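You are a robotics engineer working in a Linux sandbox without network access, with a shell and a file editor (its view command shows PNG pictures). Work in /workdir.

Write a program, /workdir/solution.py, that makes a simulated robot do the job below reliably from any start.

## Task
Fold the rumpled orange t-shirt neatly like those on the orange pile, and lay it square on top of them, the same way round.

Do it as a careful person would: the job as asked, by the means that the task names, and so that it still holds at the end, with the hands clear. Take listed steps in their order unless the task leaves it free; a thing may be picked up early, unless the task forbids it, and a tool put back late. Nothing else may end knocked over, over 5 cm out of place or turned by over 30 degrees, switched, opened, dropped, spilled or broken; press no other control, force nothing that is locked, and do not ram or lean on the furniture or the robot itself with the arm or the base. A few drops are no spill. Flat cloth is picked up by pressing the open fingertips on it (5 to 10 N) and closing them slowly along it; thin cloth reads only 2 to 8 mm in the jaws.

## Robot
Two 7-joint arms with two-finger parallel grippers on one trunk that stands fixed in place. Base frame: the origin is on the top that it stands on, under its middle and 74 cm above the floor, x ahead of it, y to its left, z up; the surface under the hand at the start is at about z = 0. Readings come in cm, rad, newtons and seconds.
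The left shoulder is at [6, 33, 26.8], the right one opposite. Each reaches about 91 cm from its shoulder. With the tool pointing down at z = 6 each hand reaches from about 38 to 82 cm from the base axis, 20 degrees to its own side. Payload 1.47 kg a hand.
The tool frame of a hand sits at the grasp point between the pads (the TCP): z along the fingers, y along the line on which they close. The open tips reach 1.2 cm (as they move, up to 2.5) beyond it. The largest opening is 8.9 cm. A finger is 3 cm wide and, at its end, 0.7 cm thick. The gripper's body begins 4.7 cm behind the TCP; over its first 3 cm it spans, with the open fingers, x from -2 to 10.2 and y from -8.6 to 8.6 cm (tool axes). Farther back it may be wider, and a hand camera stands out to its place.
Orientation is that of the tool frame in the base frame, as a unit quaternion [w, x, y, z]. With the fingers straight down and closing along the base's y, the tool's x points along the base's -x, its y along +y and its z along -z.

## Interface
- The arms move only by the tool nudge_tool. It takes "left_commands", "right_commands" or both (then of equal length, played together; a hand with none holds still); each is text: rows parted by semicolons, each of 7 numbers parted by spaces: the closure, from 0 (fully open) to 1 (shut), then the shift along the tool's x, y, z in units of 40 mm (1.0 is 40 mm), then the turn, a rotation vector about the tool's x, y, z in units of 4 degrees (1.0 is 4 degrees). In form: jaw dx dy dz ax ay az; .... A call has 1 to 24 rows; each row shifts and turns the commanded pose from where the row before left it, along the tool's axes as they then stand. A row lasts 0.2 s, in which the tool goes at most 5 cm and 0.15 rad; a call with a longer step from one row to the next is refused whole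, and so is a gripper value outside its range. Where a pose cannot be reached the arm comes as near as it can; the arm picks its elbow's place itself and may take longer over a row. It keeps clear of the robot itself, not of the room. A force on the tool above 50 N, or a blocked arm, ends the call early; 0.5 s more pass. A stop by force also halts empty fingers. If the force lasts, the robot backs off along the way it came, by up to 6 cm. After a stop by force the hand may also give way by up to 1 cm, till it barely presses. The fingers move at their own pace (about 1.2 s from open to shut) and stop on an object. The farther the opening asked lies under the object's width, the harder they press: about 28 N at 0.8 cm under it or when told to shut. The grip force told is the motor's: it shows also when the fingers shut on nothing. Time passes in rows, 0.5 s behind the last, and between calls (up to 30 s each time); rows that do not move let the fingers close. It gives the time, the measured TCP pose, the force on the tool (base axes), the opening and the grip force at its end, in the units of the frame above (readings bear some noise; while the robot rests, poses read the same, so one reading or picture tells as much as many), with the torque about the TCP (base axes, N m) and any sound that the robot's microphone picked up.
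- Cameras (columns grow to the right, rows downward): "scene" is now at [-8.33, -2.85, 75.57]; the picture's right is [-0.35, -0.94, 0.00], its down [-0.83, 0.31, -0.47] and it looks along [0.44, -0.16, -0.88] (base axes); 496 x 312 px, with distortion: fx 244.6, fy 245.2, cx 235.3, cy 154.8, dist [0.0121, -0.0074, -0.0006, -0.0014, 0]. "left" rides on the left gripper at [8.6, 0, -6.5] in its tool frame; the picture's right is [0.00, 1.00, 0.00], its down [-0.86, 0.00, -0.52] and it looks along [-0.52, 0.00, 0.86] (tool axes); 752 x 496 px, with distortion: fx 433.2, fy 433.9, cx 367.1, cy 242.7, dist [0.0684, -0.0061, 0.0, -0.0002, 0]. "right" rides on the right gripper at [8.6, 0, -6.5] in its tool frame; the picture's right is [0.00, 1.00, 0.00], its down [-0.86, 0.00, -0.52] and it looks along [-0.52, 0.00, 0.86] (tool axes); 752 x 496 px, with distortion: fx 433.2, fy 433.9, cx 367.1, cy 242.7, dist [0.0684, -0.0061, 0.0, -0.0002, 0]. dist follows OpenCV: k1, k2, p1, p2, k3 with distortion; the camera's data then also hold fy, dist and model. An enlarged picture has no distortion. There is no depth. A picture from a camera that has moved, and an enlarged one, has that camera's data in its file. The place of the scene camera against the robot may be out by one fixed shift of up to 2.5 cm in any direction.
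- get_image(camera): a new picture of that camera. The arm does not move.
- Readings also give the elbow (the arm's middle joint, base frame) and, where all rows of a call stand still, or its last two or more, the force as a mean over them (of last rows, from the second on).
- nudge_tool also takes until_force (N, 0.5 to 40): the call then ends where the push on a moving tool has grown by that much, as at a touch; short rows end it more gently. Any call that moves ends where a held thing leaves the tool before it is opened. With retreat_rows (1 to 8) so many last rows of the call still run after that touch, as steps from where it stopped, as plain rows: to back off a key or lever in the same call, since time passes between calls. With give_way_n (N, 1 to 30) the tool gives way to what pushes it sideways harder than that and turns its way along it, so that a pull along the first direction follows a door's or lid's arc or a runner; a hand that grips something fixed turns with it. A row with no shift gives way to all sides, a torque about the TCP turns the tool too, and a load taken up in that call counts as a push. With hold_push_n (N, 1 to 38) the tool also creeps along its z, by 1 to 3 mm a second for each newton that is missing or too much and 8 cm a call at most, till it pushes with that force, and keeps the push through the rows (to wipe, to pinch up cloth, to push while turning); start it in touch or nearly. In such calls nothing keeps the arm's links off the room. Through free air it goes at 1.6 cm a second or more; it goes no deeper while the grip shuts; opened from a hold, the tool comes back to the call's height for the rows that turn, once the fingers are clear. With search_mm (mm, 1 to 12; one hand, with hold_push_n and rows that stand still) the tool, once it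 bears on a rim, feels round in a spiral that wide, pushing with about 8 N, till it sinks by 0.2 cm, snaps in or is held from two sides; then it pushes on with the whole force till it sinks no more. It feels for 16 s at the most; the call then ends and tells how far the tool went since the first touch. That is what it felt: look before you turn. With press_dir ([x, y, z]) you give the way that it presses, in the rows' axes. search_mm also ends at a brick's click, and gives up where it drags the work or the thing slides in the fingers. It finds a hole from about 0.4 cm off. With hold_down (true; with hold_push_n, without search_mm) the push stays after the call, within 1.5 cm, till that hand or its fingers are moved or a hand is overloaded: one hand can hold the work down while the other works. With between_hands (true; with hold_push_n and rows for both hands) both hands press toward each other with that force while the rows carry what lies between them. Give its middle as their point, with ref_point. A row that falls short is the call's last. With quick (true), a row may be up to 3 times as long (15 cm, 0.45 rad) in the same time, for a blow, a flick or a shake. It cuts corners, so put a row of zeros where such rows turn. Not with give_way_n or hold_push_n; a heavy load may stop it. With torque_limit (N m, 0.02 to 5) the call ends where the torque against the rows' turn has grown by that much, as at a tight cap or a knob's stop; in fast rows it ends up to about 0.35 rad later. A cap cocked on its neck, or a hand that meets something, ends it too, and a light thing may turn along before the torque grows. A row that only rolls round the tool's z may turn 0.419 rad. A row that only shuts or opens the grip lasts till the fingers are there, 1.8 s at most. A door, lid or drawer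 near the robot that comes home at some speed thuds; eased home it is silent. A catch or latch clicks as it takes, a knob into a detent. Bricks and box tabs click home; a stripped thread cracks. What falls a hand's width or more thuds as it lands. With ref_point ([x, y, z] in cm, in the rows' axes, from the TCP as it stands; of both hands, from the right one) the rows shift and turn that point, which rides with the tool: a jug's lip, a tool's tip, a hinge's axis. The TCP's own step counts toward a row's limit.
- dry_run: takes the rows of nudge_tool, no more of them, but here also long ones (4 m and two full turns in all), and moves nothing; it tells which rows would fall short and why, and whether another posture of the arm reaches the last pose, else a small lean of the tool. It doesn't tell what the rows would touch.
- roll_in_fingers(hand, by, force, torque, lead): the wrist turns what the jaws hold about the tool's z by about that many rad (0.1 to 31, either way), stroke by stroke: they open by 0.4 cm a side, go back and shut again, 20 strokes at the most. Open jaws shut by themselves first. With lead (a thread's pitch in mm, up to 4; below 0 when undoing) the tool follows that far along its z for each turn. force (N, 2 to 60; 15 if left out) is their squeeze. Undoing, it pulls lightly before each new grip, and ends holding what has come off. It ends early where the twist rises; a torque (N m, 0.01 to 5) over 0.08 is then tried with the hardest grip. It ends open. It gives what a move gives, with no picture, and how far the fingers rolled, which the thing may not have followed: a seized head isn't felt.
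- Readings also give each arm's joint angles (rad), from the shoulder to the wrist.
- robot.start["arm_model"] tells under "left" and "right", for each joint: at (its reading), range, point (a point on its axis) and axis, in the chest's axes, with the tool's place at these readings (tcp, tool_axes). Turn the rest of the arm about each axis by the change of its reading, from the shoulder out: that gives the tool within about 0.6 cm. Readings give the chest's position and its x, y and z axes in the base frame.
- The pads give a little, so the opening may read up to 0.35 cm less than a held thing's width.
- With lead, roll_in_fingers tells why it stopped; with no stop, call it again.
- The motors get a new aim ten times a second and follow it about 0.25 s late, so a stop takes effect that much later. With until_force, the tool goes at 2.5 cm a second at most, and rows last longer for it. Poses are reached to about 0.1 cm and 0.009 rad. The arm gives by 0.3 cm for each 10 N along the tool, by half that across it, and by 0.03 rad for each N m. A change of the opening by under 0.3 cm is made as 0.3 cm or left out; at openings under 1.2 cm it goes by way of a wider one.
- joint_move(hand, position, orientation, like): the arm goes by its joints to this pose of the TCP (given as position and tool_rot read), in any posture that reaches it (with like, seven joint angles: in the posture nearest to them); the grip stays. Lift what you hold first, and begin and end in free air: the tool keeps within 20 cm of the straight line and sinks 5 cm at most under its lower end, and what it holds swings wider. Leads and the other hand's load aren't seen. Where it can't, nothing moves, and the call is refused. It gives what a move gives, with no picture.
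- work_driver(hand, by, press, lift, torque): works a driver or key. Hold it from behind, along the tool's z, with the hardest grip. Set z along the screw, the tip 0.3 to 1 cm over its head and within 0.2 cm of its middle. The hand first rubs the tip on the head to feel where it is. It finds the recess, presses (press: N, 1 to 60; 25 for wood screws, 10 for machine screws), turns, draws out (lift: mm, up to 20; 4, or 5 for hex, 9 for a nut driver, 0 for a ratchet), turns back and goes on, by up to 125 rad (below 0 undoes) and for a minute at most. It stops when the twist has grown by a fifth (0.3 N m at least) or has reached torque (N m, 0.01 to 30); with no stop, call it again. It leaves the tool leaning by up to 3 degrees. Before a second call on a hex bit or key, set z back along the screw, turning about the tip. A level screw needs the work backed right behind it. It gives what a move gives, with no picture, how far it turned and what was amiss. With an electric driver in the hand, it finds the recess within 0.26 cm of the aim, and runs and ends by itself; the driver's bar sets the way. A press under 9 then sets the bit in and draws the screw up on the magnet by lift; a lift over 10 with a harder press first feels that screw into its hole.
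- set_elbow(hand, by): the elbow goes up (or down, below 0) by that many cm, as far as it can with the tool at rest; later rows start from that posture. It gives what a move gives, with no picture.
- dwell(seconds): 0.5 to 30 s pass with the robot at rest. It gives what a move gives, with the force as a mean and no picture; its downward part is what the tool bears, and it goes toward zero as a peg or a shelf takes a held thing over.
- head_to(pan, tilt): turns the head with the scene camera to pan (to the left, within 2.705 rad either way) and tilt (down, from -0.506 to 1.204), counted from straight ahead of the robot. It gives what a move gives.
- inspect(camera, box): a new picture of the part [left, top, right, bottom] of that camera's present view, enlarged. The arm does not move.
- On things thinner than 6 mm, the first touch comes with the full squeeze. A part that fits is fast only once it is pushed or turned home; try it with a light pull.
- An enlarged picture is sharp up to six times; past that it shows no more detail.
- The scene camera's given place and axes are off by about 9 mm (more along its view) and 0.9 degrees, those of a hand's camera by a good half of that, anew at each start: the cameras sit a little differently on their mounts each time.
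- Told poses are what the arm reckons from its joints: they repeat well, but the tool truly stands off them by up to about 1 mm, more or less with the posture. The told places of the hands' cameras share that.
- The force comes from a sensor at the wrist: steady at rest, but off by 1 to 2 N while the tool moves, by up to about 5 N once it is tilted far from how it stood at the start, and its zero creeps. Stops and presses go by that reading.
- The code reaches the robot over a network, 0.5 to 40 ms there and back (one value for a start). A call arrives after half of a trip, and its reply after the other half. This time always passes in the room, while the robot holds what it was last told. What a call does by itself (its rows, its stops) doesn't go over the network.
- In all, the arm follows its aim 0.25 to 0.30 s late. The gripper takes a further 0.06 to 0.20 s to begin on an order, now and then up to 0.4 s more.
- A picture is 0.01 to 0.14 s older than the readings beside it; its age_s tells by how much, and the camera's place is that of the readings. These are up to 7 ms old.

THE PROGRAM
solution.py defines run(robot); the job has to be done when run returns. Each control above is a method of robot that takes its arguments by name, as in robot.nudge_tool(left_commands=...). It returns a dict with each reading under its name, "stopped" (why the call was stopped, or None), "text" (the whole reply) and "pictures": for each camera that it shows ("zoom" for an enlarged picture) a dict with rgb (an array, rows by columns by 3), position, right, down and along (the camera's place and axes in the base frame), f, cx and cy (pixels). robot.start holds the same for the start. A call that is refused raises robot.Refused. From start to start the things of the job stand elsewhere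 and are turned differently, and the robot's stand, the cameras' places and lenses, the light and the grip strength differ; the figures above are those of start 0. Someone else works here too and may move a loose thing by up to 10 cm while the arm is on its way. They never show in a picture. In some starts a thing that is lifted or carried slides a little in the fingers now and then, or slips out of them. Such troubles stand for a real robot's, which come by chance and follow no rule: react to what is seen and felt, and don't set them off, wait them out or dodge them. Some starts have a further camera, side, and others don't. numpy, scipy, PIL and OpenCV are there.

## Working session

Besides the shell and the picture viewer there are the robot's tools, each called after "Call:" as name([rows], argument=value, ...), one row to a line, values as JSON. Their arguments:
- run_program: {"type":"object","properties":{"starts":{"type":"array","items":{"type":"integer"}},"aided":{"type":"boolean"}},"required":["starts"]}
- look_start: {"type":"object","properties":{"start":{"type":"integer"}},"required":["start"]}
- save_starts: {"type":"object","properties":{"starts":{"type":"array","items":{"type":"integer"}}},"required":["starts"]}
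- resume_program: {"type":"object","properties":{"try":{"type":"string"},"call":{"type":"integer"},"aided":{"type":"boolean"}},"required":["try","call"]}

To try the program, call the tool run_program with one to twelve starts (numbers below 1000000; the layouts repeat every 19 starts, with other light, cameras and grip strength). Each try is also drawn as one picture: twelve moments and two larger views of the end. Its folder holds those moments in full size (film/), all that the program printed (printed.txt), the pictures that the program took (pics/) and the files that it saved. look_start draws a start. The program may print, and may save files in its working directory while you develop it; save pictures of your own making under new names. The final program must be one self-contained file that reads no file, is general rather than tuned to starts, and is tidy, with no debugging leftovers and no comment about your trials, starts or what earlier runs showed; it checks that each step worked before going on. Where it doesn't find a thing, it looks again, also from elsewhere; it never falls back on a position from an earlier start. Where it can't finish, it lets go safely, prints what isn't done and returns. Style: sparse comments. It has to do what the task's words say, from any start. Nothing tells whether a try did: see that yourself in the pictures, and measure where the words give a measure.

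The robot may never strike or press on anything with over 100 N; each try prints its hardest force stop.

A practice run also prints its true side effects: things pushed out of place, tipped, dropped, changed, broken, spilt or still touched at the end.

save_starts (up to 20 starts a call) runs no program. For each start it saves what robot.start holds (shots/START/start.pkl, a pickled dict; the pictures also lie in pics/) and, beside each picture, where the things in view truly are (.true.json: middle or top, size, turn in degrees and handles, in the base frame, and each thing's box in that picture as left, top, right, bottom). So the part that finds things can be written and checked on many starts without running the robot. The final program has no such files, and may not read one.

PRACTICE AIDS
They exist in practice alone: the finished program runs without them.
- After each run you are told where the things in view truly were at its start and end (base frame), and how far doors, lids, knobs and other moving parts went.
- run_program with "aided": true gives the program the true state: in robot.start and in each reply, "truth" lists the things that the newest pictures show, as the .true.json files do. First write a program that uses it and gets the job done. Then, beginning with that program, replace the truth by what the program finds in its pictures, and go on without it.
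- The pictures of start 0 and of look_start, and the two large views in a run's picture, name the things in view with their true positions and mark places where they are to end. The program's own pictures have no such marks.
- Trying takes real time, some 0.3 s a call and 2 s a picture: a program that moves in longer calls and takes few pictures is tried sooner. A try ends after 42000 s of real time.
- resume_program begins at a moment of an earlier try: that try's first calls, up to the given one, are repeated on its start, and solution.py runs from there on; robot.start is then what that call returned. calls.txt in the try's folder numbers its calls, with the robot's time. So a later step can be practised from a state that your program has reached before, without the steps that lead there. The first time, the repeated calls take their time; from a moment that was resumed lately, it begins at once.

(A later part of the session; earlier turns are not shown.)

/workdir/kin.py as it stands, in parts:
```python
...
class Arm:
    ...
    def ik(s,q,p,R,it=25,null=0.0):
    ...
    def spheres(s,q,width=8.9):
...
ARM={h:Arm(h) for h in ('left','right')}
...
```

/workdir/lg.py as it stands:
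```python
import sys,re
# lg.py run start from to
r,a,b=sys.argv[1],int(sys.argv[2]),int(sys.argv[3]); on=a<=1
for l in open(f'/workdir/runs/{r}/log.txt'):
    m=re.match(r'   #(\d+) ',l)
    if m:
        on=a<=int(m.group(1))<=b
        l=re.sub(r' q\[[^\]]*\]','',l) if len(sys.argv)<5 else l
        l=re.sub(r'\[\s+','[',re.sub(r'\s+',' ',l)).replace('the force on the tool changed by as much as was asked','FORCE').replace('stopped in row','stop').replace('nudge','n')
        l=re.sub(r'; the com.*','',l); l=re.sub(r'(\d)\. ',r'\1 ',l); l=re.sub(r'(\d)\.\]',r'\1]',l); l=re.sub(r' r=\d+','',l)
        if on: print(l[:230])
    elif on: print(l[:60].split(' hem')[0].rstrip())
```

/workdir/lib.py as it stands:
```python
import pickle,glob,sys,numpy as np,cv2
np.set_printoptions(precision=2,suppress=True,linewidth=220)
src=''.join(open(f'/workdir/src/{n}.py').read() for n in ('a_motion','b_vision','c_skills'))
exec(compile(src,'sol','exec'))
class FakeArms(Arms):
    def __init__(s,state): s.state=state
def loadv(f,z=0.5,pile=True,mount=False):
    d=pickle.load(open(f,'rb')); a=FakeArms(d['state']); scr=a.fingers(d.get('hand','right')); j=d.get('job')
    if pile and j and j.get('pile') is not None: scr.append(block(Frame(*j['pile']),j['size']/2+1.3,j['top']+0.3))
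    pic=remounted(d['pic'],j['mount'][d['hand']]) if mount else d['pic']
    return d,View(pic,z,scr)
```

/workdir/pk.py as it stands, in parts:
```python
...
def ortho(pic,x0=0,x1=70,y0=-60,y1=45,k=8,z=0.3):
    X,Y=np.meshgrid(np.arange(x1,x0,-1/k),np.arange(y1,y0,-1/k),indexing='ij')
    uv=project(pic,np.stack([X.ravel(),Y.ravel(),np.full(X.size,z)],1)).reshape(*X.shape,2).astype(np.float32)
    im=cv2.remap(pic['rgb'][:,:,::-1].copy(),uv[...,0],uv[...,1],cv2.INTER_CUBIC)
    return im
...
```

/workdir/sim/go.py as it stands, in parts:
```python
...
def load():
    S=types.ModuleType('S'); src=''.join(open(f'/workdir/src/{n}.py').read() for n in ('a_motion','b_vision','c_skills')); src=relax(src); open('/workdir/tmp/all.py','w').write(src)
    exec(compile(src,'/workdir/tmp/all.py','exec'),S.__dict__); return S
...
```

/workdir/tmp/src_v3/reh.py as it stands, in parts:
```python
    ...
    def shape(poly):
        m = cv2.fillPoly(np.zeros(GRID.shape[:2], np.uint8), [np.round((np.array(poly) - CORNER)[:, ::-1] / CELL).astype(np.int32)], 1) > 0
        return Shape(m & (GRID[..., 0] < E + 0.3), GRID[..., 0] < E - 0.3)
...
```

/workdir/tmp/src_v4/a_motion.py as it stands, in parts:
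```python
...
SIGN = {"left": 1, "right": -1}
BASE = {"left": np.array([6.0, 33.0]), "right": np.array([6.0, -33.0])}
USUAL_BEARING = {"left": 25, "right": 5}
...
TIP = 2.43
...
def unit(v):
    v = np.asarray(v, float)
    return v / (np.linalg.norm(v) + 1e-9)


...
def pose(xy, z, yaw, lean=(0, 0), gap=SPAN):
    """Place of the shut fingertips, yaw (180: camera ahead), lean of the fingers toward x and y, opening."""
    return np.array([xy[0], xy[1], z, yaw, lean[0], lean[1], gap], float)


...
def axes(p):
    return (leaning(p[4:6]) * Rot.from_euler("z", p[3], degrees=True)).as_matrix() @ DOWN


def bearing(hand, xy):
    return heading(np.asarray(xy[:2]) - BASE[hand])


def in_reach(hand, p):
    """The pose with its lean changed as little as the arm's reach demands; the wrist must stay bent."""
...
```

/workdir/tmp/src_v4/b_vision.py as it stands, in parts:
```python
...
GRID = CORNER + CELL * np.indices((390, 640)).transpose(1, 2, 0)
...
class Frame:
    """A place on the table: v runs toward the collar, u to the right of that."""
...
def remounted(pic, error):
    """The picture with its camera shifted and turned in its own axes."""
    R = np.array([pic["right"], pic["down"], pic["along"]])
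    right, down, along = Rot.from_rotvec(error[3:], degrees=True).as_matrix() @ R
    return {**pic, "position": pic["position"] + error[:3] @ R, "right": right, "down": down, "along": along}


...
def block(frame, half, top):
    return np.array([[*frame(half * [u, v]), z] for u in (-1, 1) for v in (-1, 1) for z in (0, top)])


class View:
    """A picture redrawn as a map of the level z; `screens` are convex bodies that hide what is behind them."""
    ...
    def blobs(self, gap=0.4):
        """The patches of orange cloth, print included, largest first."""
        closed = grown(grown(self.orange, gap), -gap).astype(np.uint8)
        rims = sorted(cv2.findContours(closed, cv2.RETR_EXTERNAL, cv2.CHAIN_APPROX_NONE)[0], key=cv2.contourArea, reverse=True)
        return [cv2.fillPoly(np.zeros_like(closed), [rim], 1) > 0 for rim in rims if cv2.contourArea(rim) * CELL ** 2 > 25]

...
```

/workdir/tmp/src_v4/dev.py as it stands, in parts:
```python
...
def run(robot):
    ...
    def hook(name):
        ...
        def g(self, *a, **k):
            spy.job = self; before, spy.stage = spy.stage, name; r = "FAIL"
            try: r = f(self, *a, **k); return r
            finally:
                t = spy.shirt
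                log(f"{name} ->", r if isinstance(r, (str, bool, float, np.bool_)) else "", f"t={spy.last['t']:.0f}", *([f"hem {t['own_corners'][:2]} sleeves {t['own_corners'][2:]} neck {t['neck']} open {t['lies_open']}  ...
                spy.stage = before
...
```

Call:
run_program(starts=[14,12,0,2,4,16], aided=true)

```text
start 14: the program ran to its end; ended at 213 s after 163 calls; force stops 0; side effects: none; picture: runs/013_start14/film.png
truly, at the start (base frame, cm): orange t-shirt middle [18.7, -12.9, 2.6], its own corners (two of the hem, then the upper outer ends) [[17.0, -12.3, 0.1], [20.5, -18.0, 0.1], [22.7, -21.5, 0.5], [12.0, -5.7, 0.1]], the middle of its top edge [19.0, -24.4, 0.1], 24% lying open; folded orange t-shirt middle [28.4, 18.4, 5.2], turned 89.0 degrees; folded orange t-shirt middle [27.9, 19.0, 3.1], turned 90.0 degrees; green plug middle [37.1, -63.7, 0.5], turned 0.0 degrees; folded orange t-shirt middle [27.5, 18.6, 1.0], turned 88.0 degrees
truly, at the end (base frame, cm): orange t-shirt middle [30.0, 18.1, 7.4], its own corners (two of the hem, then the upper outer ends) [[26.3, 7.5, 7.5], [26.0, 26.9, 6.8], [20.9, 18.8, 6.4], [24.4, 10.8, 6.3]], the middle of its top edge [16.9, 17.3, 4.4], 34% lying open; folded orange t-shirt middle [29.1, 18.8, 5.2], turned 89.0 degrees; folded orange t-shirt middle [28.4, 18.9, 3.1], turned 91.0 degrees; folded orange t-shirt middle [28.1, 18.5, 1.0], turned 89.0 degrees

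start 12: the program ran to its end; ended at 235 s after 128 calls; force stops 0; side effects: run shirt is still touched; picture: runs/013_start12/film.png
truly, at the start (base frame, cm): orange t-shirt middle [22.1, -15.4, 2.6], its own corners (two of the hem, then the upper outer ends) [[20.2, -15.5, 0.1], [25.7, -19.4, 0.1], [29.1, -21.8, 0.5], [13.0, -11.4, 0.1]], the middle of its top edge [26.8, -25.9, 0.1], 24% lying open; green plug middle [42.1, -58.7, 0.5], turned 0.0 degrees; folded orange t-shirt middle [31.1, 19.7, 5.2], turned 90.0 degrees; folded orange t-shirt middle [30.4, 20.3, 3.1], turned 91.0 degrees; folded orange t-shirt middle [30.1, 19.9, 1.0], turned 89.0 degrees
truly, at the end (base frame, cm): orange t-shirt middle [26.0, -13.7, 3.0], its own corners (two of the hem, then the upper outer ends) [[38.5, 4.7, 0.2], [44.0, -25.7, 1.4], [23.1, -34.9, 14.5], [24.3, 6.5, 10.0]], the middle of its top edge [27.1, -15.8, 0.6], 54% lying open; folded orange t-shirt middle [31.2, 20.2, 5.2], turned 88.0 degrees; folded orange t-shirt middle [30.4, 20.3, 3.1], turned 91.0 degrees; folded orange t-shirt middle [30.1, 19.9, 1.0], turned 89.0 degrees

start 0: the program ran to its end; ended at 204 s after 153 calls; force stops 0; side effects: none; picture: runs/013_start0/film.png
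truly, at the start (base frame, cm): orange t-shirt middle [31.9, -7.7, 2.6], its own corners (two of the hem, then the upper outer ends) [[30.3, -6.7, 0.1], [32.5, -13.0, 0.1], [34.0, -16.9, 0.5], [26.8, 0.8, 0.1]], the middle of its top edge [29.8, -19.0, 0.1], 24% lying open; green plug middle [47.1, -58.7, 0.5], turned 0.0 degrees; blue plug middle [38.6, -60.9, 0.5], turned 0.0 degrees; folded orange t-shirt middle [24.9, 16.7, 5.2], turned 84.0 degrees; folded orange t-shirt middle [24.7, 17.8, 3.1], turned 85.0 degrees; folded orange t-shirt middle [24.1, 17.5, 1.0], turned 82.0 degrees
truly, at the end (base frame, cm): orange t-shirt middle [26.7, 17.2, 7.5], its own corners (two of the hem, then the upper outer ends) [[20.8, 5.6, 5.2], [23.1, 24.6, 6.6], [20.3, 16.0, 8.1], [19.2, 17.8, 7.0]], the middle of its top edge [13.4, 19.7, 6.1], 36% lying open; folded orange t-shirt middle [24.7, 18.0, 3.1], turned 85.0 degrees; folded orange t-shirt middle [24.1, 17.6, 1.0], turned 82.0 degrees

start 2: the program ran to its end; ended at 251 s after 183 calls; force stops 0; side effects: none; picture: runs/013_start2/film.png
truly, at the start (base frame, cm): orange t-shirt middle [35.4, -19.3, 2.6], its own corners (two of the hem, then the upper outer ends) [[33.6, -19.0, 0.1], [37.9, -24.1, 0.1], [40.6, -27.3, 0.5], [27.7, -13.2, 0.1]], the middle of its top edge [37.4, -30.7, 0.1], 24% lying open; folded orange t-shirt middle [35.3, 20.6, 5.2], turned 107.0 degrees; folded orange t-shirt middle [34.7, 21.1, 3.1], turned 108.0 degrees; folded orange t-shirt middle [34.3, 20.1, 1.0], turned 105.0 degrees; grey plug middle [35.0, -59.9, 0.6], turned 0.0 degrees; blue plug middle [43.6, -60.9, 0.5], turned 0.0 degrees; green plug middle [52.1, -58.7, 0.5],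 turned 0.0 degrees
truly, at the end (base frame, cm): orange t-shirt middle [37.2, 21.7, 7.5], its own corners (two of the hem, then the upper outer ends) [[36.2, 14.0, 7.1], [29.4, 24.0, 6.4], [32.3, 15.2, 7.3], [29.4, 22.7, 6.4]], the middle of its top edge [24.4, 17.9, 6.3], 32% lying open; folded orange t-shirt middle [35.7, 20.7, 5.2], turned 107.0 degrees; folded orange t-shirt middle [35.1, 21.2, 3.1], turned 108.0 degrees; folded orange t-shirt middle [34.7, 20.2, 1.0], turned 106.0 degrees

start 4: the program ran to its end; ended at 251 s after 133 calls; force stops 0; side effects: run shirt is still touched; picture: runs/013_start4/film.png
truly, at the start (base frame, cm): orange t-shirt middle [31.0, 2.2, 2.6], its own corners (two of the hem, then the upper outer ends) [[29.3, 3.0, 0.1], [32.2, -3.1, 0.1], [34.0, -6.9, 0.5], [25.1, 10.1, 0.1]], the middle of its top edge [30.0, -9.3, 0.1], 24% lying open; folded orange t-shirt middle [33.6, 31.8, 5.2], turned 103.0 degrees; folded orange t-shirt middle [33.0, 32.0, 3.1], turned 104.0 degrees; folded orange t-shirt middle [32.6, 31.1, 1.0], turned 102.0 degrees
truly, at the end (base frame, cm): orange t-shirt middle [33.1, -20.9, 3.6], its own corners (two of the hem, then the upper outer ends) [[29.4, -36.1, 5.9], [25.7, -32.2, 3.4], [42.8, -12.9, 3.2], [31.7, -8.0, 0.1]], the middle of its top edge [42.4, -19.8, 0.6], 32% lying open; grey plug middle [35.0, -49.9, 0.6], turned 0.0 degrees; blue plug middle [43.6, -50.9, 0.5], turned 0.0 degrees; green plug middle [52.1, -48.7, 0.5], turned 0.0 degrees

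start 16: the program ran to its end; ended at 238 s after 122 calls; force stops 0; side effects: run shirt is still touched; picture: runs/013_start16/film.png
truly, at the start (base frame, cm): orange t-shirt middle [28.2, -11.3, 2.6], its own corners (two of the hem, then the upper outer ends) [[26.3, -11.0, 0.1], [30.8, -15.9, 0.1], [33.7, -19.0, 0.5], [20.2, -5.4, 0.1]], the middle of its top edge [30.6, -22.5, 0.1], 24% lying open; folded orange t-shirt middle [27.5, 22.0, 5.2], turned 69.0 degrees; green plug middle [47.1, -53.7, 0.5], turned 0.0 degrees; folded orange t-shirt middle [26.9, 22.2, 1.0], turned 67.0 degrees; blue plug middle [38.6, -55.9, 0.5], turned 0.0 degrees
truly, at the end (base frame, cm): orange t-shirt middle [34.4, -23.9, 3.1], its own corners (two of the hem, then the upper outer ends) [[25.0, -43.4, 17.0], [42.0, -34.2, 0.2], [47.2, -4.0, 0.4], [34.2, -28.4, 0.7]], the middle of its top edge [42.5, -14.6, 0.2], 33% lying open; folded orange t-shirt middle [27.5, 22.0, 5.2], turned 69.0 degrees; folded orange t-shirt middle [27.6, 22.8, 3.1], turned 70.0 degrees; folded orange t-shirt middle [26.9, 22.2, 1.0], turned 67.0 degrees
```

```bash
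cd /workdir; for s in 14 0 2; do echo == $s; grep -E "NOTE|->|TIME" runs/013_start$s/log.txt | sed 's/ hem \[\[.*//' | cut -c1-150; done; python3 ov.py 013 7 3.8 14 0 2 >/dev/null
```

```text
== 14
survey ->  t=18
take_tip ->  t=33
lay_out ->  t=55
lay_by_lowest ->  t=55
NOTE held 0.64 0.66 [ 29.6 -21.4] 11.9 0
take_tip ->  t=70
lay_by_lowest -> FAIL t=79
fold_near_side -> FAIL t=79
NOTE SETBACK the shirt did not unfold
take_tip ->  t=91
lay_out ->  t=115
lay_by_lowest ->  t=115
NOTE held 0.52 0.23 [ 38.4 -23.2] 11.33 1
lay_by_side ->  t=131
NOTE far side 0.17 0.16 32.55 6
NOTE print 5.16
lay_by_side ->  t=152
fold_near_side ->  t=156
NOTE near fold [ 29.1 -35.4] 93.64 0.11 [ -9.2 -10.7] [42.5 42.7] 0.0
fold_far_side ->  t=168
NOTE folded [ 31.1 -14.2] 97.17 [20.8 43.6] 0.92
NOTE hem {'left': 60, 'right': 0} [ 41.7 -32.7   0.8 248.1  -3.3 -16.5   0. ] [ 25.  -33.    0.6 187.7  -8.5  -1.5   0. ]
fold_hem ->  t=182
NOTE print [ 0.3 -0. ] -1.5 0.93
NOTE folded [29.5 -4.9] 97.13 [20.9 24.8] 0.91
stack ->  t=204
NOTE print [-1.3  3.2] 3.0 0.93
NOTE on pile [2.7 1.7] (array([22.9, 25.4]), np.float64(0.8401522501682552))
check_pile ->  t=207
== 0
survey ->  t=18
take_tip ->  t=30
lay_out ->  t=54
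lay_by_lowest ->  t=54
NOTE held 0.62 0.6 [ 33.4 -20.6] 11.69 0
take_tip ->  t=70
lay_out ->  t=93
lay_by_lowest ->  t=93
NOTE held 0.9 0.2 [ 46.  -26.4] 8.96 1
lay_by_side ->  t=111
NOTE far side 0.32 0.13 33.59 6
NOTE print 55.24
lay_by_side ->  t=131
fold_near_side ->  t=135
NOTE near fold [ 29.2 -38.4] 88.11 0.11 [-9.4 -9.7] [42.3 42.9] 0.0
fold_far_side ->  t=150
NOTE folded [ 34.5 -17.5] 91.49 [19.8 43.5] 0.93
NOTE hem {'left': 84, 'right': 0} [ 43.3 -37.    1.  265.3   0.9 -24.5   0. ] [ 27.3 -36.4   0.5 181.   -3.6   0.1   0. ]
fold_hem ->  t=169
NOTE print [ 0.3 -0. ] 0.0 0.91
NOTE folded [35.1 -8. ] 90.0 [21.4 24.8] 0.87
stack ->  t=194
NOTE print [1.8 2.2] -4.5 0.91
NOTE on pile [2.  1.6] (array([22. , 25.8]), np.float64(0.8692631640268682))
check_pile ->  t=197
== 2
survey ->  t=18
take_tip ->  t=30
lay_out ->  t=56
lay_by_lowest ->  t=56
NOTE held 0.18 0.6 [ 43.2 -24.8] 6.12 0
shake_out ->  t=73
lay_out ->  t=100
lay_by_lowest ->  t=100
NOTE held 0.93 0.29 [ 42.4 -21.8] 12.72 0
lay_by_side ->  t=120
NOTE far side 0.17 0.33 27.34 6
NOTE print 59.56
lay_by_side ->  t=138
NOTE far side 0.21 0.14 29.43 5
NOTE print 0.0
lay_by_side ->  t=158
NOTE far side 0.15 0.16 32.36 4
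NOTE print 61.08
lay_by_side ->  t=179
fold_near_side ->  t=185
NOTE near fold [ 34.1 -36. ] 90.68 0.1 [-9.1 -8.4] [42.7 43. ] 0.0
fold_far_side ->  t=205
NOTE folded [ 34.5 -14.9] 89.55 [18.  43.5] 0.94
NOTE hem {'left': 75, 'right': 0} [ 41.6 -34.2   0.8 255.1  -2.1 -18.    0. ] [ 27.6 -34.5   0.5 180.2  -3.7  -0.2   0. ]
fold_hem ->  t=221
NOTE print [-0.1 -0. ] 0.0 0.92
NOTE folded [35.2 -5.4] 90.0 [19.2 24.4] 0.9
stack ->  t=244
NOTE print [1.6 1.6] 3.0 0.9
NOTE on pile [1.2 1.9] (array([20.9, 25.4]), np.float64(0.8827659739347083))
check_pile ->  t=246
```

View /workdir/tmp/m.png

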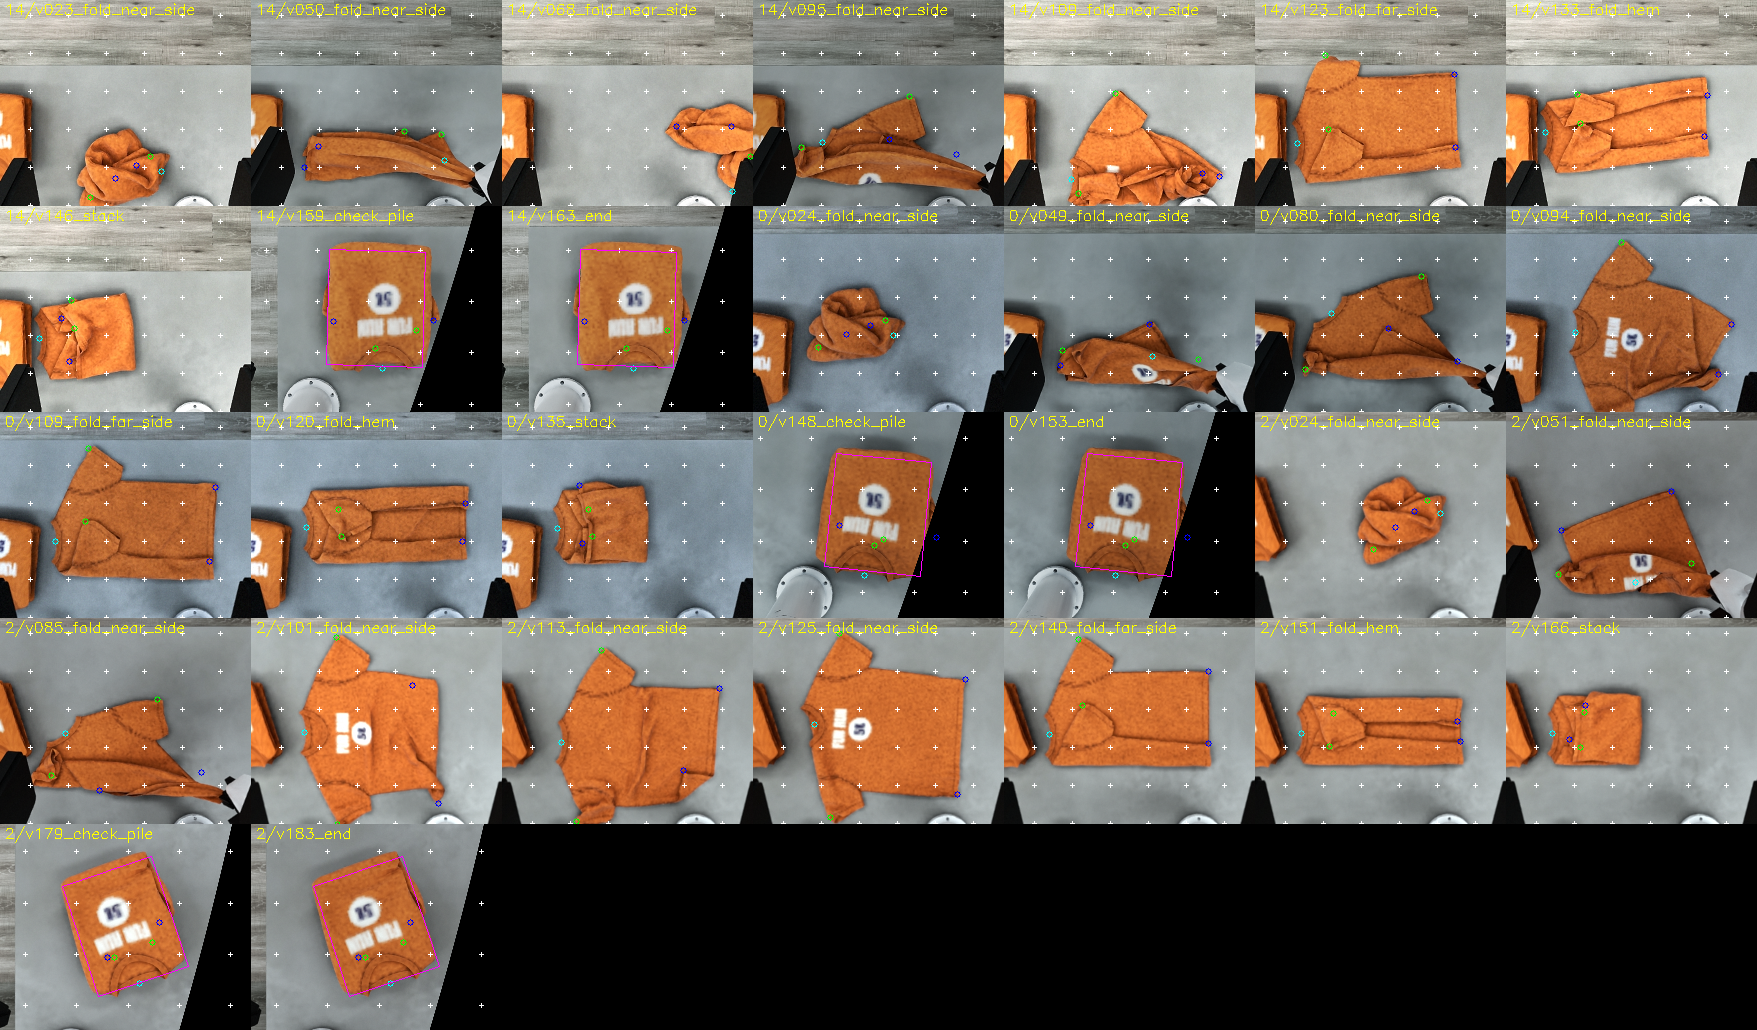

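```bash
cd /workdir; for s in 12 4 16; do echo == $s; grep -E "NOTE|->|TIME" runs/013_start$s/log.txt | sed 's/ hem \[\[.*//' | grep -v "^lay_out\|^survey" | cut -c1-150; done; python3 ov.py 013 7 3.8 12 4 16 >/dev/null
```

```text
== 12
take_tip ->  t=32
lay_by_lowest ->  t=56
NOTE held 0.69 0.88 [45.4 -9.6] 20.35 0
take_tip ->  t=77
lay_by_lowest ->  t=99
NOTE held 0.69 1.01 [37.  -9.6] 24.83 1
take_tip ->  t=118
lay_by_lowest ->  t=139
NOTE held 0.84 0.81 [ 34. -19.] 14.31 2
take_tip ->  t=155
lay_by_lowest ->  t=179
NOTE held 0.72 0.71 [30.8 -1.8] 29.01 3
NOTE held 0.57 0.35 [ 38.6 -14.4] 18.99 3
take_tip ->  t=215
lay_by_lowest -> FAIL t=235
fold_near_side -> FAIL t=235
TIME UP
== 4
take_tip ->  t=29
lay_by_lowest ->  t=50
NOTE held 0.79 0.5 [ 32.8 -32.6] 1.39 0
take_tip ->  t=67
lay_by_lowest ->  t=88
NOTE held 0.63 0.81 [ 32.8 -13.2] 17.96 1
take_tip -> FAIL t=106
fold_near_side -> FAIL t=106
NOTE SETBACK a pinch took no cloth
take_tip ->  t=116
lay_by_lowest ->  t=139
NOTE held 0.72 0.38 [ 30.4 -29. ] 0.93 1
take_tip ->  t=158
lay_by_lowest ->  t=182
NOTE held 0.81 0.56 [ 37.6 -22.2] 10.98 2
take_tip ->  t=198
lay_by_lowest ->  t=224
NOTE held 0.79 0.81 [ 35.2 -10.6] 22.81 3
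take_tip ->  t=244
lay_by_lowest -> FAIL t=251
fold_near_side -> FAIL t=251
TIME UP
== 16
take_tip ->  t=32
lay_by_lowest ->  t=54
NOTE held 0.14 0.56 [ 43.4 -26. ] 7.16 0
shake_out ->  t=70
lay_by_lowest ->  t=93
NOTE held 0.9 0.2 [ 43.6 -24.8] 9.7 0
lay_by_side ->  t=112
NOTE far side 0.27 0.6 26.68 6
NOTE print 56.36
lay_by_side ->  t=132
NOTE far side 0.66 0.13 1.8 3
NOTE print 0.0
lay_by_side ->  t=150
take_tip ->  t=165
lay_by_lowest ->  t=190
NOTE held 0.86 0.88 [33.2 -2.8] 31.65 0
NOTE held 0.74 0.52 [ 34.6 -19.6] 13.63 0
take_tip ->  t=226
lay_by_lowest -> FAIL t=238
fold_near_side -> FAIL t=238
TIME UP
```

View /workdir/tmp/m.png

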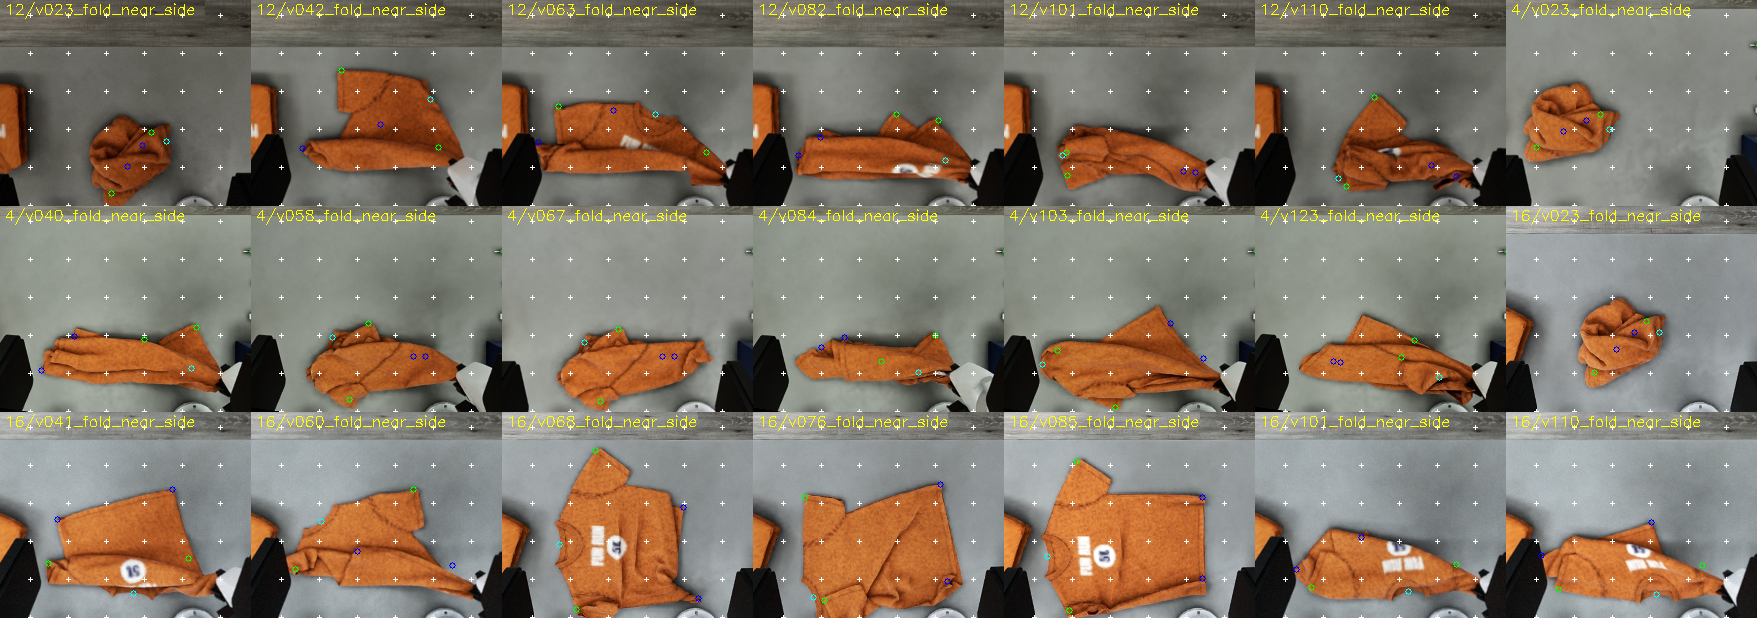

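```bash
cd /workdir; cat > zf.py <<'EOF'
"""zf.py run starts... : zoom on the folds (after near fold, after far fold, after hem fold, on pile)"""
import sys,glob,pickle,cv2,numpy as np,pk,lib
ims=[]; k=9
for s in sys.argv[2:]:
    fs=sorted(glob.glob(f'/workdir/runs/{sys.argv[1]}_start{s}/v*.pkl'))
    for key,hand,z in (('fold_hem','right',0.9),('stack','right',1.2),('check_pile','left',7.8)):
        c=[f for f in fs if key in f and pickle.load(open(f,'rb'))['hand']==hand]
        if not c: continue
        f=c[-1]; d=pickle.load(open(f,'rb')); j=d['job']; pic=lib.remounted(d['pic'],j['mount'][hand])
        t=next((t for t in d.get('truth') or [] if t['name']=='orange t-shirt'),None)
        if key=='check_pile': o=j['pile'][0]
        else:
            v=lib.View(pic,z,[lib.block(lib.Frame(*j['pile']),j['size']/2+1.3,j['top']+0.3)]); o=lib.GRID[v.blobs()[0]].mean(0)
        w=25 if key=='fold_hem' else 17
        x0,x1,y0,y1=o[0]-17,o[0]+17,o[1]-w,o[1]+w
        im=pk.ortho(pic,x0,x1,y0,y1,k*1.4,z); px=lambda p:(int((y1-p[1])*k*1.4),int((x1-p[0])*k*1.4))
        for x in range(0,80,5):
            for y in range(-70,60,5): cv2.drawMarker(im,px((x,y)),(255,255,255),cv2.MARKER_CROSS,3,1)
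        if t:
            for q,c in zip(t['own_corners']+[t['neck']],[(255,0,0),(255,0,0),(0,255,0),(0,255,0),(255,255,0)]): cv2.circle(im,px(q),4,c,1)
        if key=='check_pile':
            F=lib.Frame(*j['pile']); cv2.polylines(im,[np.array([px(F(j['size']/2*s)) for s in [(1,1),(1,-1),(-1,-1),(-1,1)]])],True,(255,0,255),1)
        cv2.putText(im,f.split('start')[-1][:-4],(4,14),0,0.5,(0,255,255),1); ims.append(im)
rows=[np.hstack(ims[i:i+3]) for i in range(0,len(ims),3)]; W=max(r.shape[1] for r in rows)
cv2.imwrite('/workdir/tmp/m.png',np.vstack([np.pad(r,((0,0),(0,W-r.shape[1]),(0,0))) for r in rows]))
EOF
python3 zf.py 013 14 0 2
```

```text
(no output)
```

View /workdir/tmp/m.png

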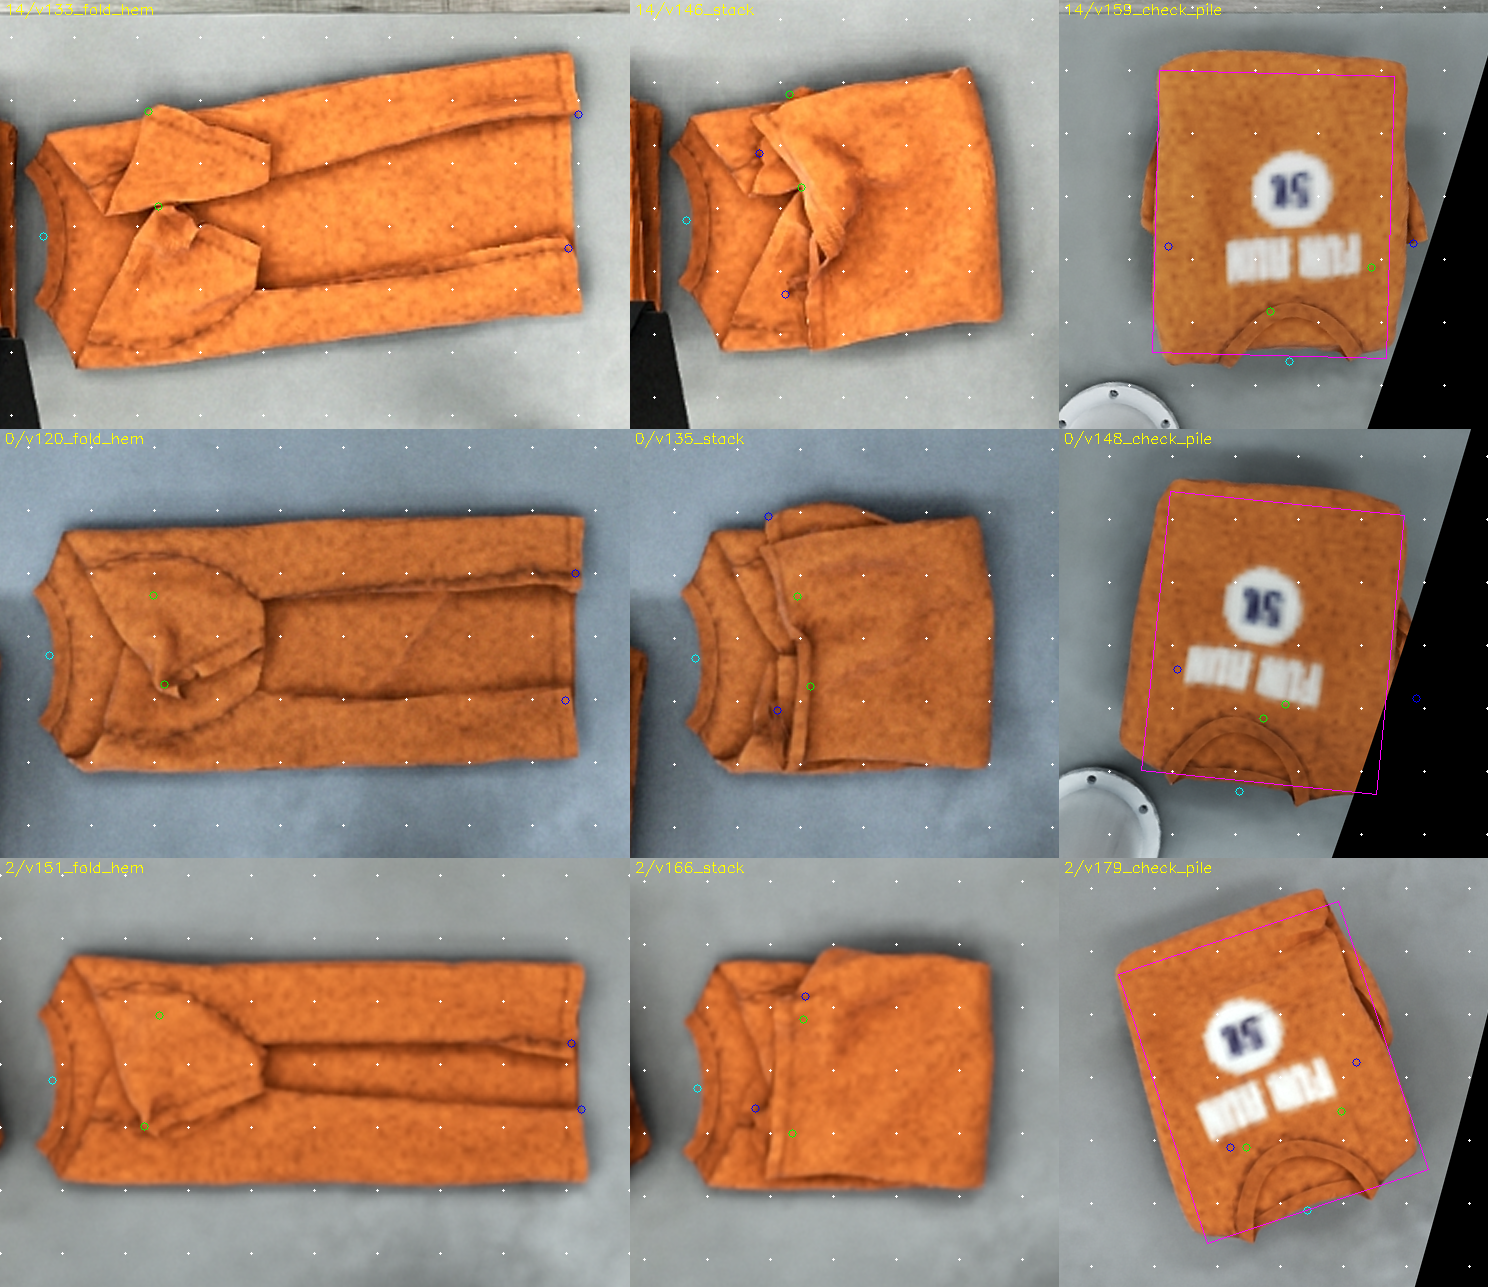

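```bash
cd /workdir; sed -n 60,90p kin.py; cat > tmp/k2.py <<'EOF'
import sys; sys.path.insert(0,'/workdir')
from lib import *
import kin,itertools
def q_of(h,p,q=None,null=0.3):
    p=in_reach(h,p); R=axes(p); tcp=p[:3]-TIP*R[:,2]
    if q is None:
        inward=-SIGN[h]*bearing(h,tcp-27*R[:,2]); tw=(inward-USUAL_BEARING[h])/2*0
        q0=np.radians([inward,0,0,70,0,70,inward+SIGN[h]*(p[3]-180)])
        s=in_reach(h,pose(BASE[h]+45*unit(p[:2]-BASE[h]),10,p[3])); q=q0
        for a in np.linspace(0,1,8):
            m=s+(p-s)*a; Rm=axes(m); q,e,_=kin.ARM[h].ik(q,m[:3]-TIP*Rm[:,2],Rm,it=40,null=null)
    q,e,a=kin.ARM[h].ik(q,tcp,R,it=40,null=0.04)
    return q,e,p
def clear(L,R,qs=(None,None)):
    ql,el,pl=q_of('left',L,qs[0]); qr,er,pr=q_of('right',R,qs[1])
    a,b=kin.ARM['left'].spheres(ql,L[6]),kin.ARM['right'].spheres(qr,R[6])
    D=np.linalg.norm(a[:,None,:3]-b[None,:,:3],axis=2)-a[:,None,3]-b[None,:,3]; i,j=np.unravel_index(D.argmin(),D.shape)
    return D.min(),i,j,max(el,er),pl,pr,(ql,qr)
if __name__=='__main__':
  for y,xc in ((-36.6,35),(-33,35),(-36.6,38)):
    print('y',y,xc)
    for ll in ((0,0),(8,0),(-8,0)):
        out=[]
        for rl in ((0,0),(-15,0),(-30,0),(-15,15),(-30,15),(-20,30)):
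            g,i,j,e,pl,pr,_=clear(pose([xc-7.6,y],0,0,ll,5),pose([xc+7.6,y],0,180,rl,5)); out.append('%s %.1f(%d,%d)'%(rl,g,i,j))
        print(ll,pl[4:6],' | '.join(out))
EOF
python3 tmp/k2.py
```

```text
ARM={h:Arm(h) for h in ('left','right')}
def gap(a,b):
    return (np.linalg.norm(a[:,None,:3]-b[None,:,:3],axis=2)-a[:,None,3]-b[None,:,3]).min()
if __name__=='__main__':
    np.set_printoptions(precision=2,suppress=True)
    for h,q in (('left',[0.164,0.508,-0.543,2.464,1.412,2.41,-2.932]),('right',[-1.536,-0.681,0.866,1.127,0.752,2.347,2.92])):
        x,R,P,A=ARM[h].fk(q); print(x)
    for h in ARM:
        x,R,P,A=ARM[h].fk(np.array([0,0,0,np.pi/2,0,np.pi/2,0])); print(x,R,P,A,sep='\n')
y -36.6 35
(0, 0) [ 1.91 -6.21] (0, 0) -1.4(21,17) | (-15, 0) 2.5(19,5) | (-30, 0) 2.6(19,5) | (-15, 15) 1.4(19,5) | (-30, 15) 1.6(19,5) | (-20, 30) 0.5(19,5)
(8, 0) [ 9.22 -3.97] (0, 0) -0.1(19,5) | (-15, 0) 0.0(19,5) | (-30, 0) 0.1(19,5) | (-15, 15) -1.1(19,5) | (-30, 15) -0.9(19,5) | (-20, 30) -2.0(19,5)
(-8, 0) [-5.4  -8.46] (0, 0) -4.1(21,20) | (-15, 0) 2.0(21,17) | (-30, 0) 5.0(26,1) | (-15, 15) 4.1(19,5) | (-30, 15) 4.3(19,5) | (-20, 30) 3.2(19,5)
y -33 35
(0, 0) [0. 0.] (0, 0) -2.4(21,17) | (-15, 0) 3.5(21,17) | (-30, 0) 3.6(19,7) | (-15, 15) 2.7(19,5) | (-30, 15) 2.8(19,5) | (-20, 30) 1.7(19,5)
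(8, 0) [ 8.01 -0.03] (0, 0) -0.0(20,20) | (-15, 0) 0.8(19,5) | (-30, 0) 0.8(19,5) | (-15, 15) -0.3(19,5) | (-30, 15) -0.2(19,5) | (-20, 30) -1.3(19,5)
(-8, 0) [-7.32 -2.11] (0, 0) -5.6(21,18) | (-15, 0) 0.6(21,17) | (-30, 0) 5.2(26,1) | (-15, 15) 2.0(21,17) | (-30, 15) 5.2(26,1) | (-20, 30) 4.6(19,5)
y -36.6 38
(0, 0) [ 2.81 -8.02] (0, 0) -0.9(21,17) | (-15, 0) 4.9(19,5) | (-30, 0) 4.9(19,5) | (-15, 15) 3.8(19,5) | (-30, 15) 4.0(19,5) | (-20, 30) 2.9(19,5)
(8, 0) [ 9.94 -5.52] (0, 0) 1.6(21,17) | (-15, 0) 2.5(19,5) | (-30, 0) 2.5(19,5) | (-15, 15) 1.4(19,5) | (-30, 15) 1.6(19,5) | (-20, 30) 0.5(19,5)
(-8, 0) [ -4.31 -10.52] (0, 0) -3.6(21,20) | (-15, 0) 2.5(21,17) | (-30, 0) 6.8(21,16) | (-15, 15) 4.9(21,17) | (-30, 15) 6.6(19,5) | (-20, 30) 5.6(19,5)
```

```bash
cd /workdir; for s in 14 0 2; do grep -E "^(fold_far_side|fold_hem|stack) ->" runs/013_start$s/log.txt | sed 's/ hem .* open/ open/'; grep TRUTH runs/013_start$s/log.txt | cut -c1-900; done; ls runs/013_start0 | tr '\n' ' ' | cut -c1-1500; python3 lg.py 013_start0 120 150 | cut -c1-150
```

```text
fold_far_side ->  t=168 open 0.58 top 2.8
fold_hem ->  t=182 open 0.33 top 5.3
stack ->  t=204 open 0.34 top 9.5
TRUTH [{'name': 'orange t-shirt', 'centre': [30.0, 18.1, 7.4], 'corners': [[40.3, 8.2, 7.5], [40.3, 27.6, 8.1], [16.8, 27.6, 6.3], [17.5, 8.6, 4.9]], 'top_z': 9.5, 'own_corners': [[26.3, 7.5, 7.5], [26.0, 26.9, 6.8], [20.9, 18.8, 6.4], [24.4, 10.8, 6.3]], 'lies_open': 0.34, 'neck': [16.9, 17.3, 4.4]}
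fold_far_side ->  t=150 open 0.55 top 3.4
fold_hem ->  t=169 open 0.32 top 4.3
stack ->  t=194 open 0.36 top 9.8
TRUTH [{'name': 'orange t-shirt', 'centre': [26.7, 17.2, 7.5], 'corners': [[38.0, 25.1, 7.7], [17.1, 29.4, 6.9], [13.0, 10.0, 7.3], [35.9, 6.8, 7.1]], 'top_z': 9.8, 'own_corners': [[20.8, 5.6, 5.2], [23.1, 24.6, 6.6], [20.3, 16.0, 8.1], [19.2, 17.8, 7.0]], 'lies_open': 0.36, 'neck': [13.4, 19.7, 6.1]}
fold_far_side ->  t=205 open 0.5 top 3.0
fold_hem ->  t=221 open 0.29 top 4.9
stack ->  t=244 open 0.32 top 10.1
TRUTH [{'name': 'orange t-shirt', 'centre': [37.2, 21.7, 7.5], 'corners': [[49.9, 16.8, 7.4], [43.5, 33.0, 8.3], [22.4, 27.3, 5.6], [29.1, 9.1, 7.0]], 'top_z': 10.1, 'own_corners': [[36.2, 14.0, 7.1], [29.4, 24.0, 6.4], [32.3, 15.2, 7.3], [29.4, 22.7, 6.4]], 'lies_open': 0.32, 'neck': [24.4, 17.9, 6.3]}
calls.txt film film.png log.txt pics printed.txt s028_take_tip.jpg s030_lay_by_lowest.jpg s032_lay_by_lowest.jpg s035_lay_by_lowest.jpg s037_lay_by_lowest.jpg s039_lay_by_lowest.jpg s041_lay_out.jpg s043_lay_out.jpg s045_lay_out.jpg s047_fold_near_side.jpg s050_take_tip.jpg s058_take_tip.jpg s060_lay_by_lowest.jpg s062_lay_by_lowest.jpg s065_lay_by_lowest.jpg s067_lay_by_lowest.jpg s069_lay_by_lowest.jpg s071_lay_out.jpg s073_lay_out.jpg s075_lay_out.jpg s077_fold_near_side.jpg s081_lay_by_side.jpg s083_lay_by_side.jpg s085_lay_by_side.jpg s087_lay_by_side.jpg s089_lay_by_side.jpg s091_fold_near_side.jpg s097_lay_by_side.jpg s099_lay_by_side.jpg s101_lay_by_side.jpg s103_fold_near_side.jpg s105_fold_near_side.jpg s112_fold_far_side.jpg s114_fold_far_side.jpg s116_fold_far_side.jpg s123_fold_hem.jpg s125_fold_hem.jpg s127_fold_hem.jpg s129_fold_hem.jpg s139_stack.jpg s141_stack.jpg s143_stack.jpg s145_stack.jpg solution.py v003_survey.pkl v006_survey.pkl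 v007_survey.pkl v010_survey.pkl v011_survey.pkl v014_survey.pkl v015_survey.pkl v018_survey.pkl v021_survey.pkl v022_survey.pkl v024_fold_near_side.pkl v034_lay_by_lowest.pkl v049_fold_near_side.pkl v064_lay_by_lowest.pkl v080_fold_near_side.pkl v094_fold_near_side.pkl v109_fold_far_side.pkl v120_fold_hem.pkl v132_stack.pkl v135_stack.pkl v148_check_pile.pkl v152_end.pkl v153_end.pkl 
 #121 n13 t=158.5 l[45.5 -36.2 5.6] F[0.8 0.5 0.5] w4.97 r[27.3 -38.9 5.1] F[-0.2 -0.3 0 ] w5.04 
 #122 n4 t=159.8 l[45.6 -36.2 3.2] F[0.6 1.3 4.5] w5.01 r[27.5 -38.9 2.7] F[-0.8 -0.5 2.9] w5.04 
 #123 n5 t=161.4 l[43.3 -36 3.2] F[1.4 0 7.2] w0.2 r[27.5 -36.4 2.9] F[-0.1 -1.6 11 ] w0.33 
NOTE
 #125 n13 t=164.7 l[43 -19.4 14.8] F[0.4 -0.5 0.3] w0.2 r[26.6 -20.1 14.4] F[0.1 -0.3 0.2] w0.29 
 #127 n13 t=167.9 l[43.1 -3.2 5.1] F[0 -1.1 0.9] w0.2 r[26 -4 4.8] F[-0.4 -0.2 0.6] w0.29 
 #129 n5 t=169.4 l[44.6 -2.9 13 ] F[0.7 -0.6 0.7] w3.6 r[25.9 -2.6 12.9] F[-0.4 -0.5 0.3] w3.6 
fold_hem ->  t=169
 #131 n7 t=171.4 l[33.6 27 40.5] F[0.8 -0.1 0.9] w8.88 r[41.1 -28 55.3] F[-0.3 -0.5 0.3] w8.88 
NOTE print [ 0.3 -0. ] 0.0 0.91
 #133 n8 t=173.9 l[37.5 34 44.3] F[-0.3 0.5 0.2] w8.88 r[40 -14.9 55.2] F[-0.3 -0.3 0.2] w8.88 
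 #134 joint1 t=177.6 l[37.5 34 44.4] F[-0.3 0.6 0 ] w8.88 r[40 -14.8 55.2] F[-0.4 -0.2 0.2] w8.88 
NOTE folded [35.1 -8. ] 90.0 [21.4 24.8] 0.87
 #136 n12 t=180.8 l[25.8 -21.1 6.1] F[-1 0.4 -0.3] w5.56 r[43.6 -20.5 5.9] F[-0.4 -0.3 -0.2] w5.43 
 #137 n4 t=182.2 l[26 -21.1 3.5] F[-0.8 0.6 -0.2] w5.56 r[43.5 -20.4 3.5] F[-0.4 -0.5 0.1] w5.43 
 #138 n2 t=183.1 l[26 -21 3.4] F[-0.9 0.6 2.4] w5.56 r[43.5 -20.5 3.4] F[-1.5 -1.3 4.1] w5.49 
 #139 n5 t=184.7 l[26 -18.4 2.9] F[-2.2 0.2 8.6] w0.64 r[43.6 -17.6 2.9] F[-0.1 -2.4 10 ] w0.52 
 #141 n15 t=189.0 l[15.7 26.7 33.1] F[0.6 -0.9 0.3] w0.52 r[13.4 10 33.1] F[-0.3 -0.3 -0.2] w0.4 
 #143 n12 t=191.9 l[37.9 24.9 9 ] F[-0.5 -1 5.1] w0.52 r[36.4 7.4 9.2] F[-1.8 -0.3 4 ] w0.44 
 #145 n5 t=194.0 l[40.4 24.6 16.9] F[1.4 -0.5 0.8] w3.64 r[38.8 7.2 17.1] F[-0.4 -0.5 0.1] w3.6 
stack ->  t=194
 #147 n9 t=197.1 l[33.6 27.1 40.5] F[1.1 0.2 1.2] w8.88 r[41.1 -27.9 55.2] F[-0.3 -0.3 0.1] w8.88 
NOTE print [1.8 2.2] -4.5 0.91
NOTE on pile [2.  1.6] (array([22. , 25.8]), np.float64(0.86
check_pile ->  t=197
 #149 n8 t=200.3 l[37.5 34 44.4] F[0 0.5 0 ] w8.88 r[37.7 -38.1 38.4] F[-0.4 -0.4 0.1] w8.88 
 #150 joint1 t=201.4 l[37.5 34 44.4] F[-0.1 0.5 0.2] w8.88 r[37.7 -38 38.4] F[-0.6 -0.5 0 ] w8.88 
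```

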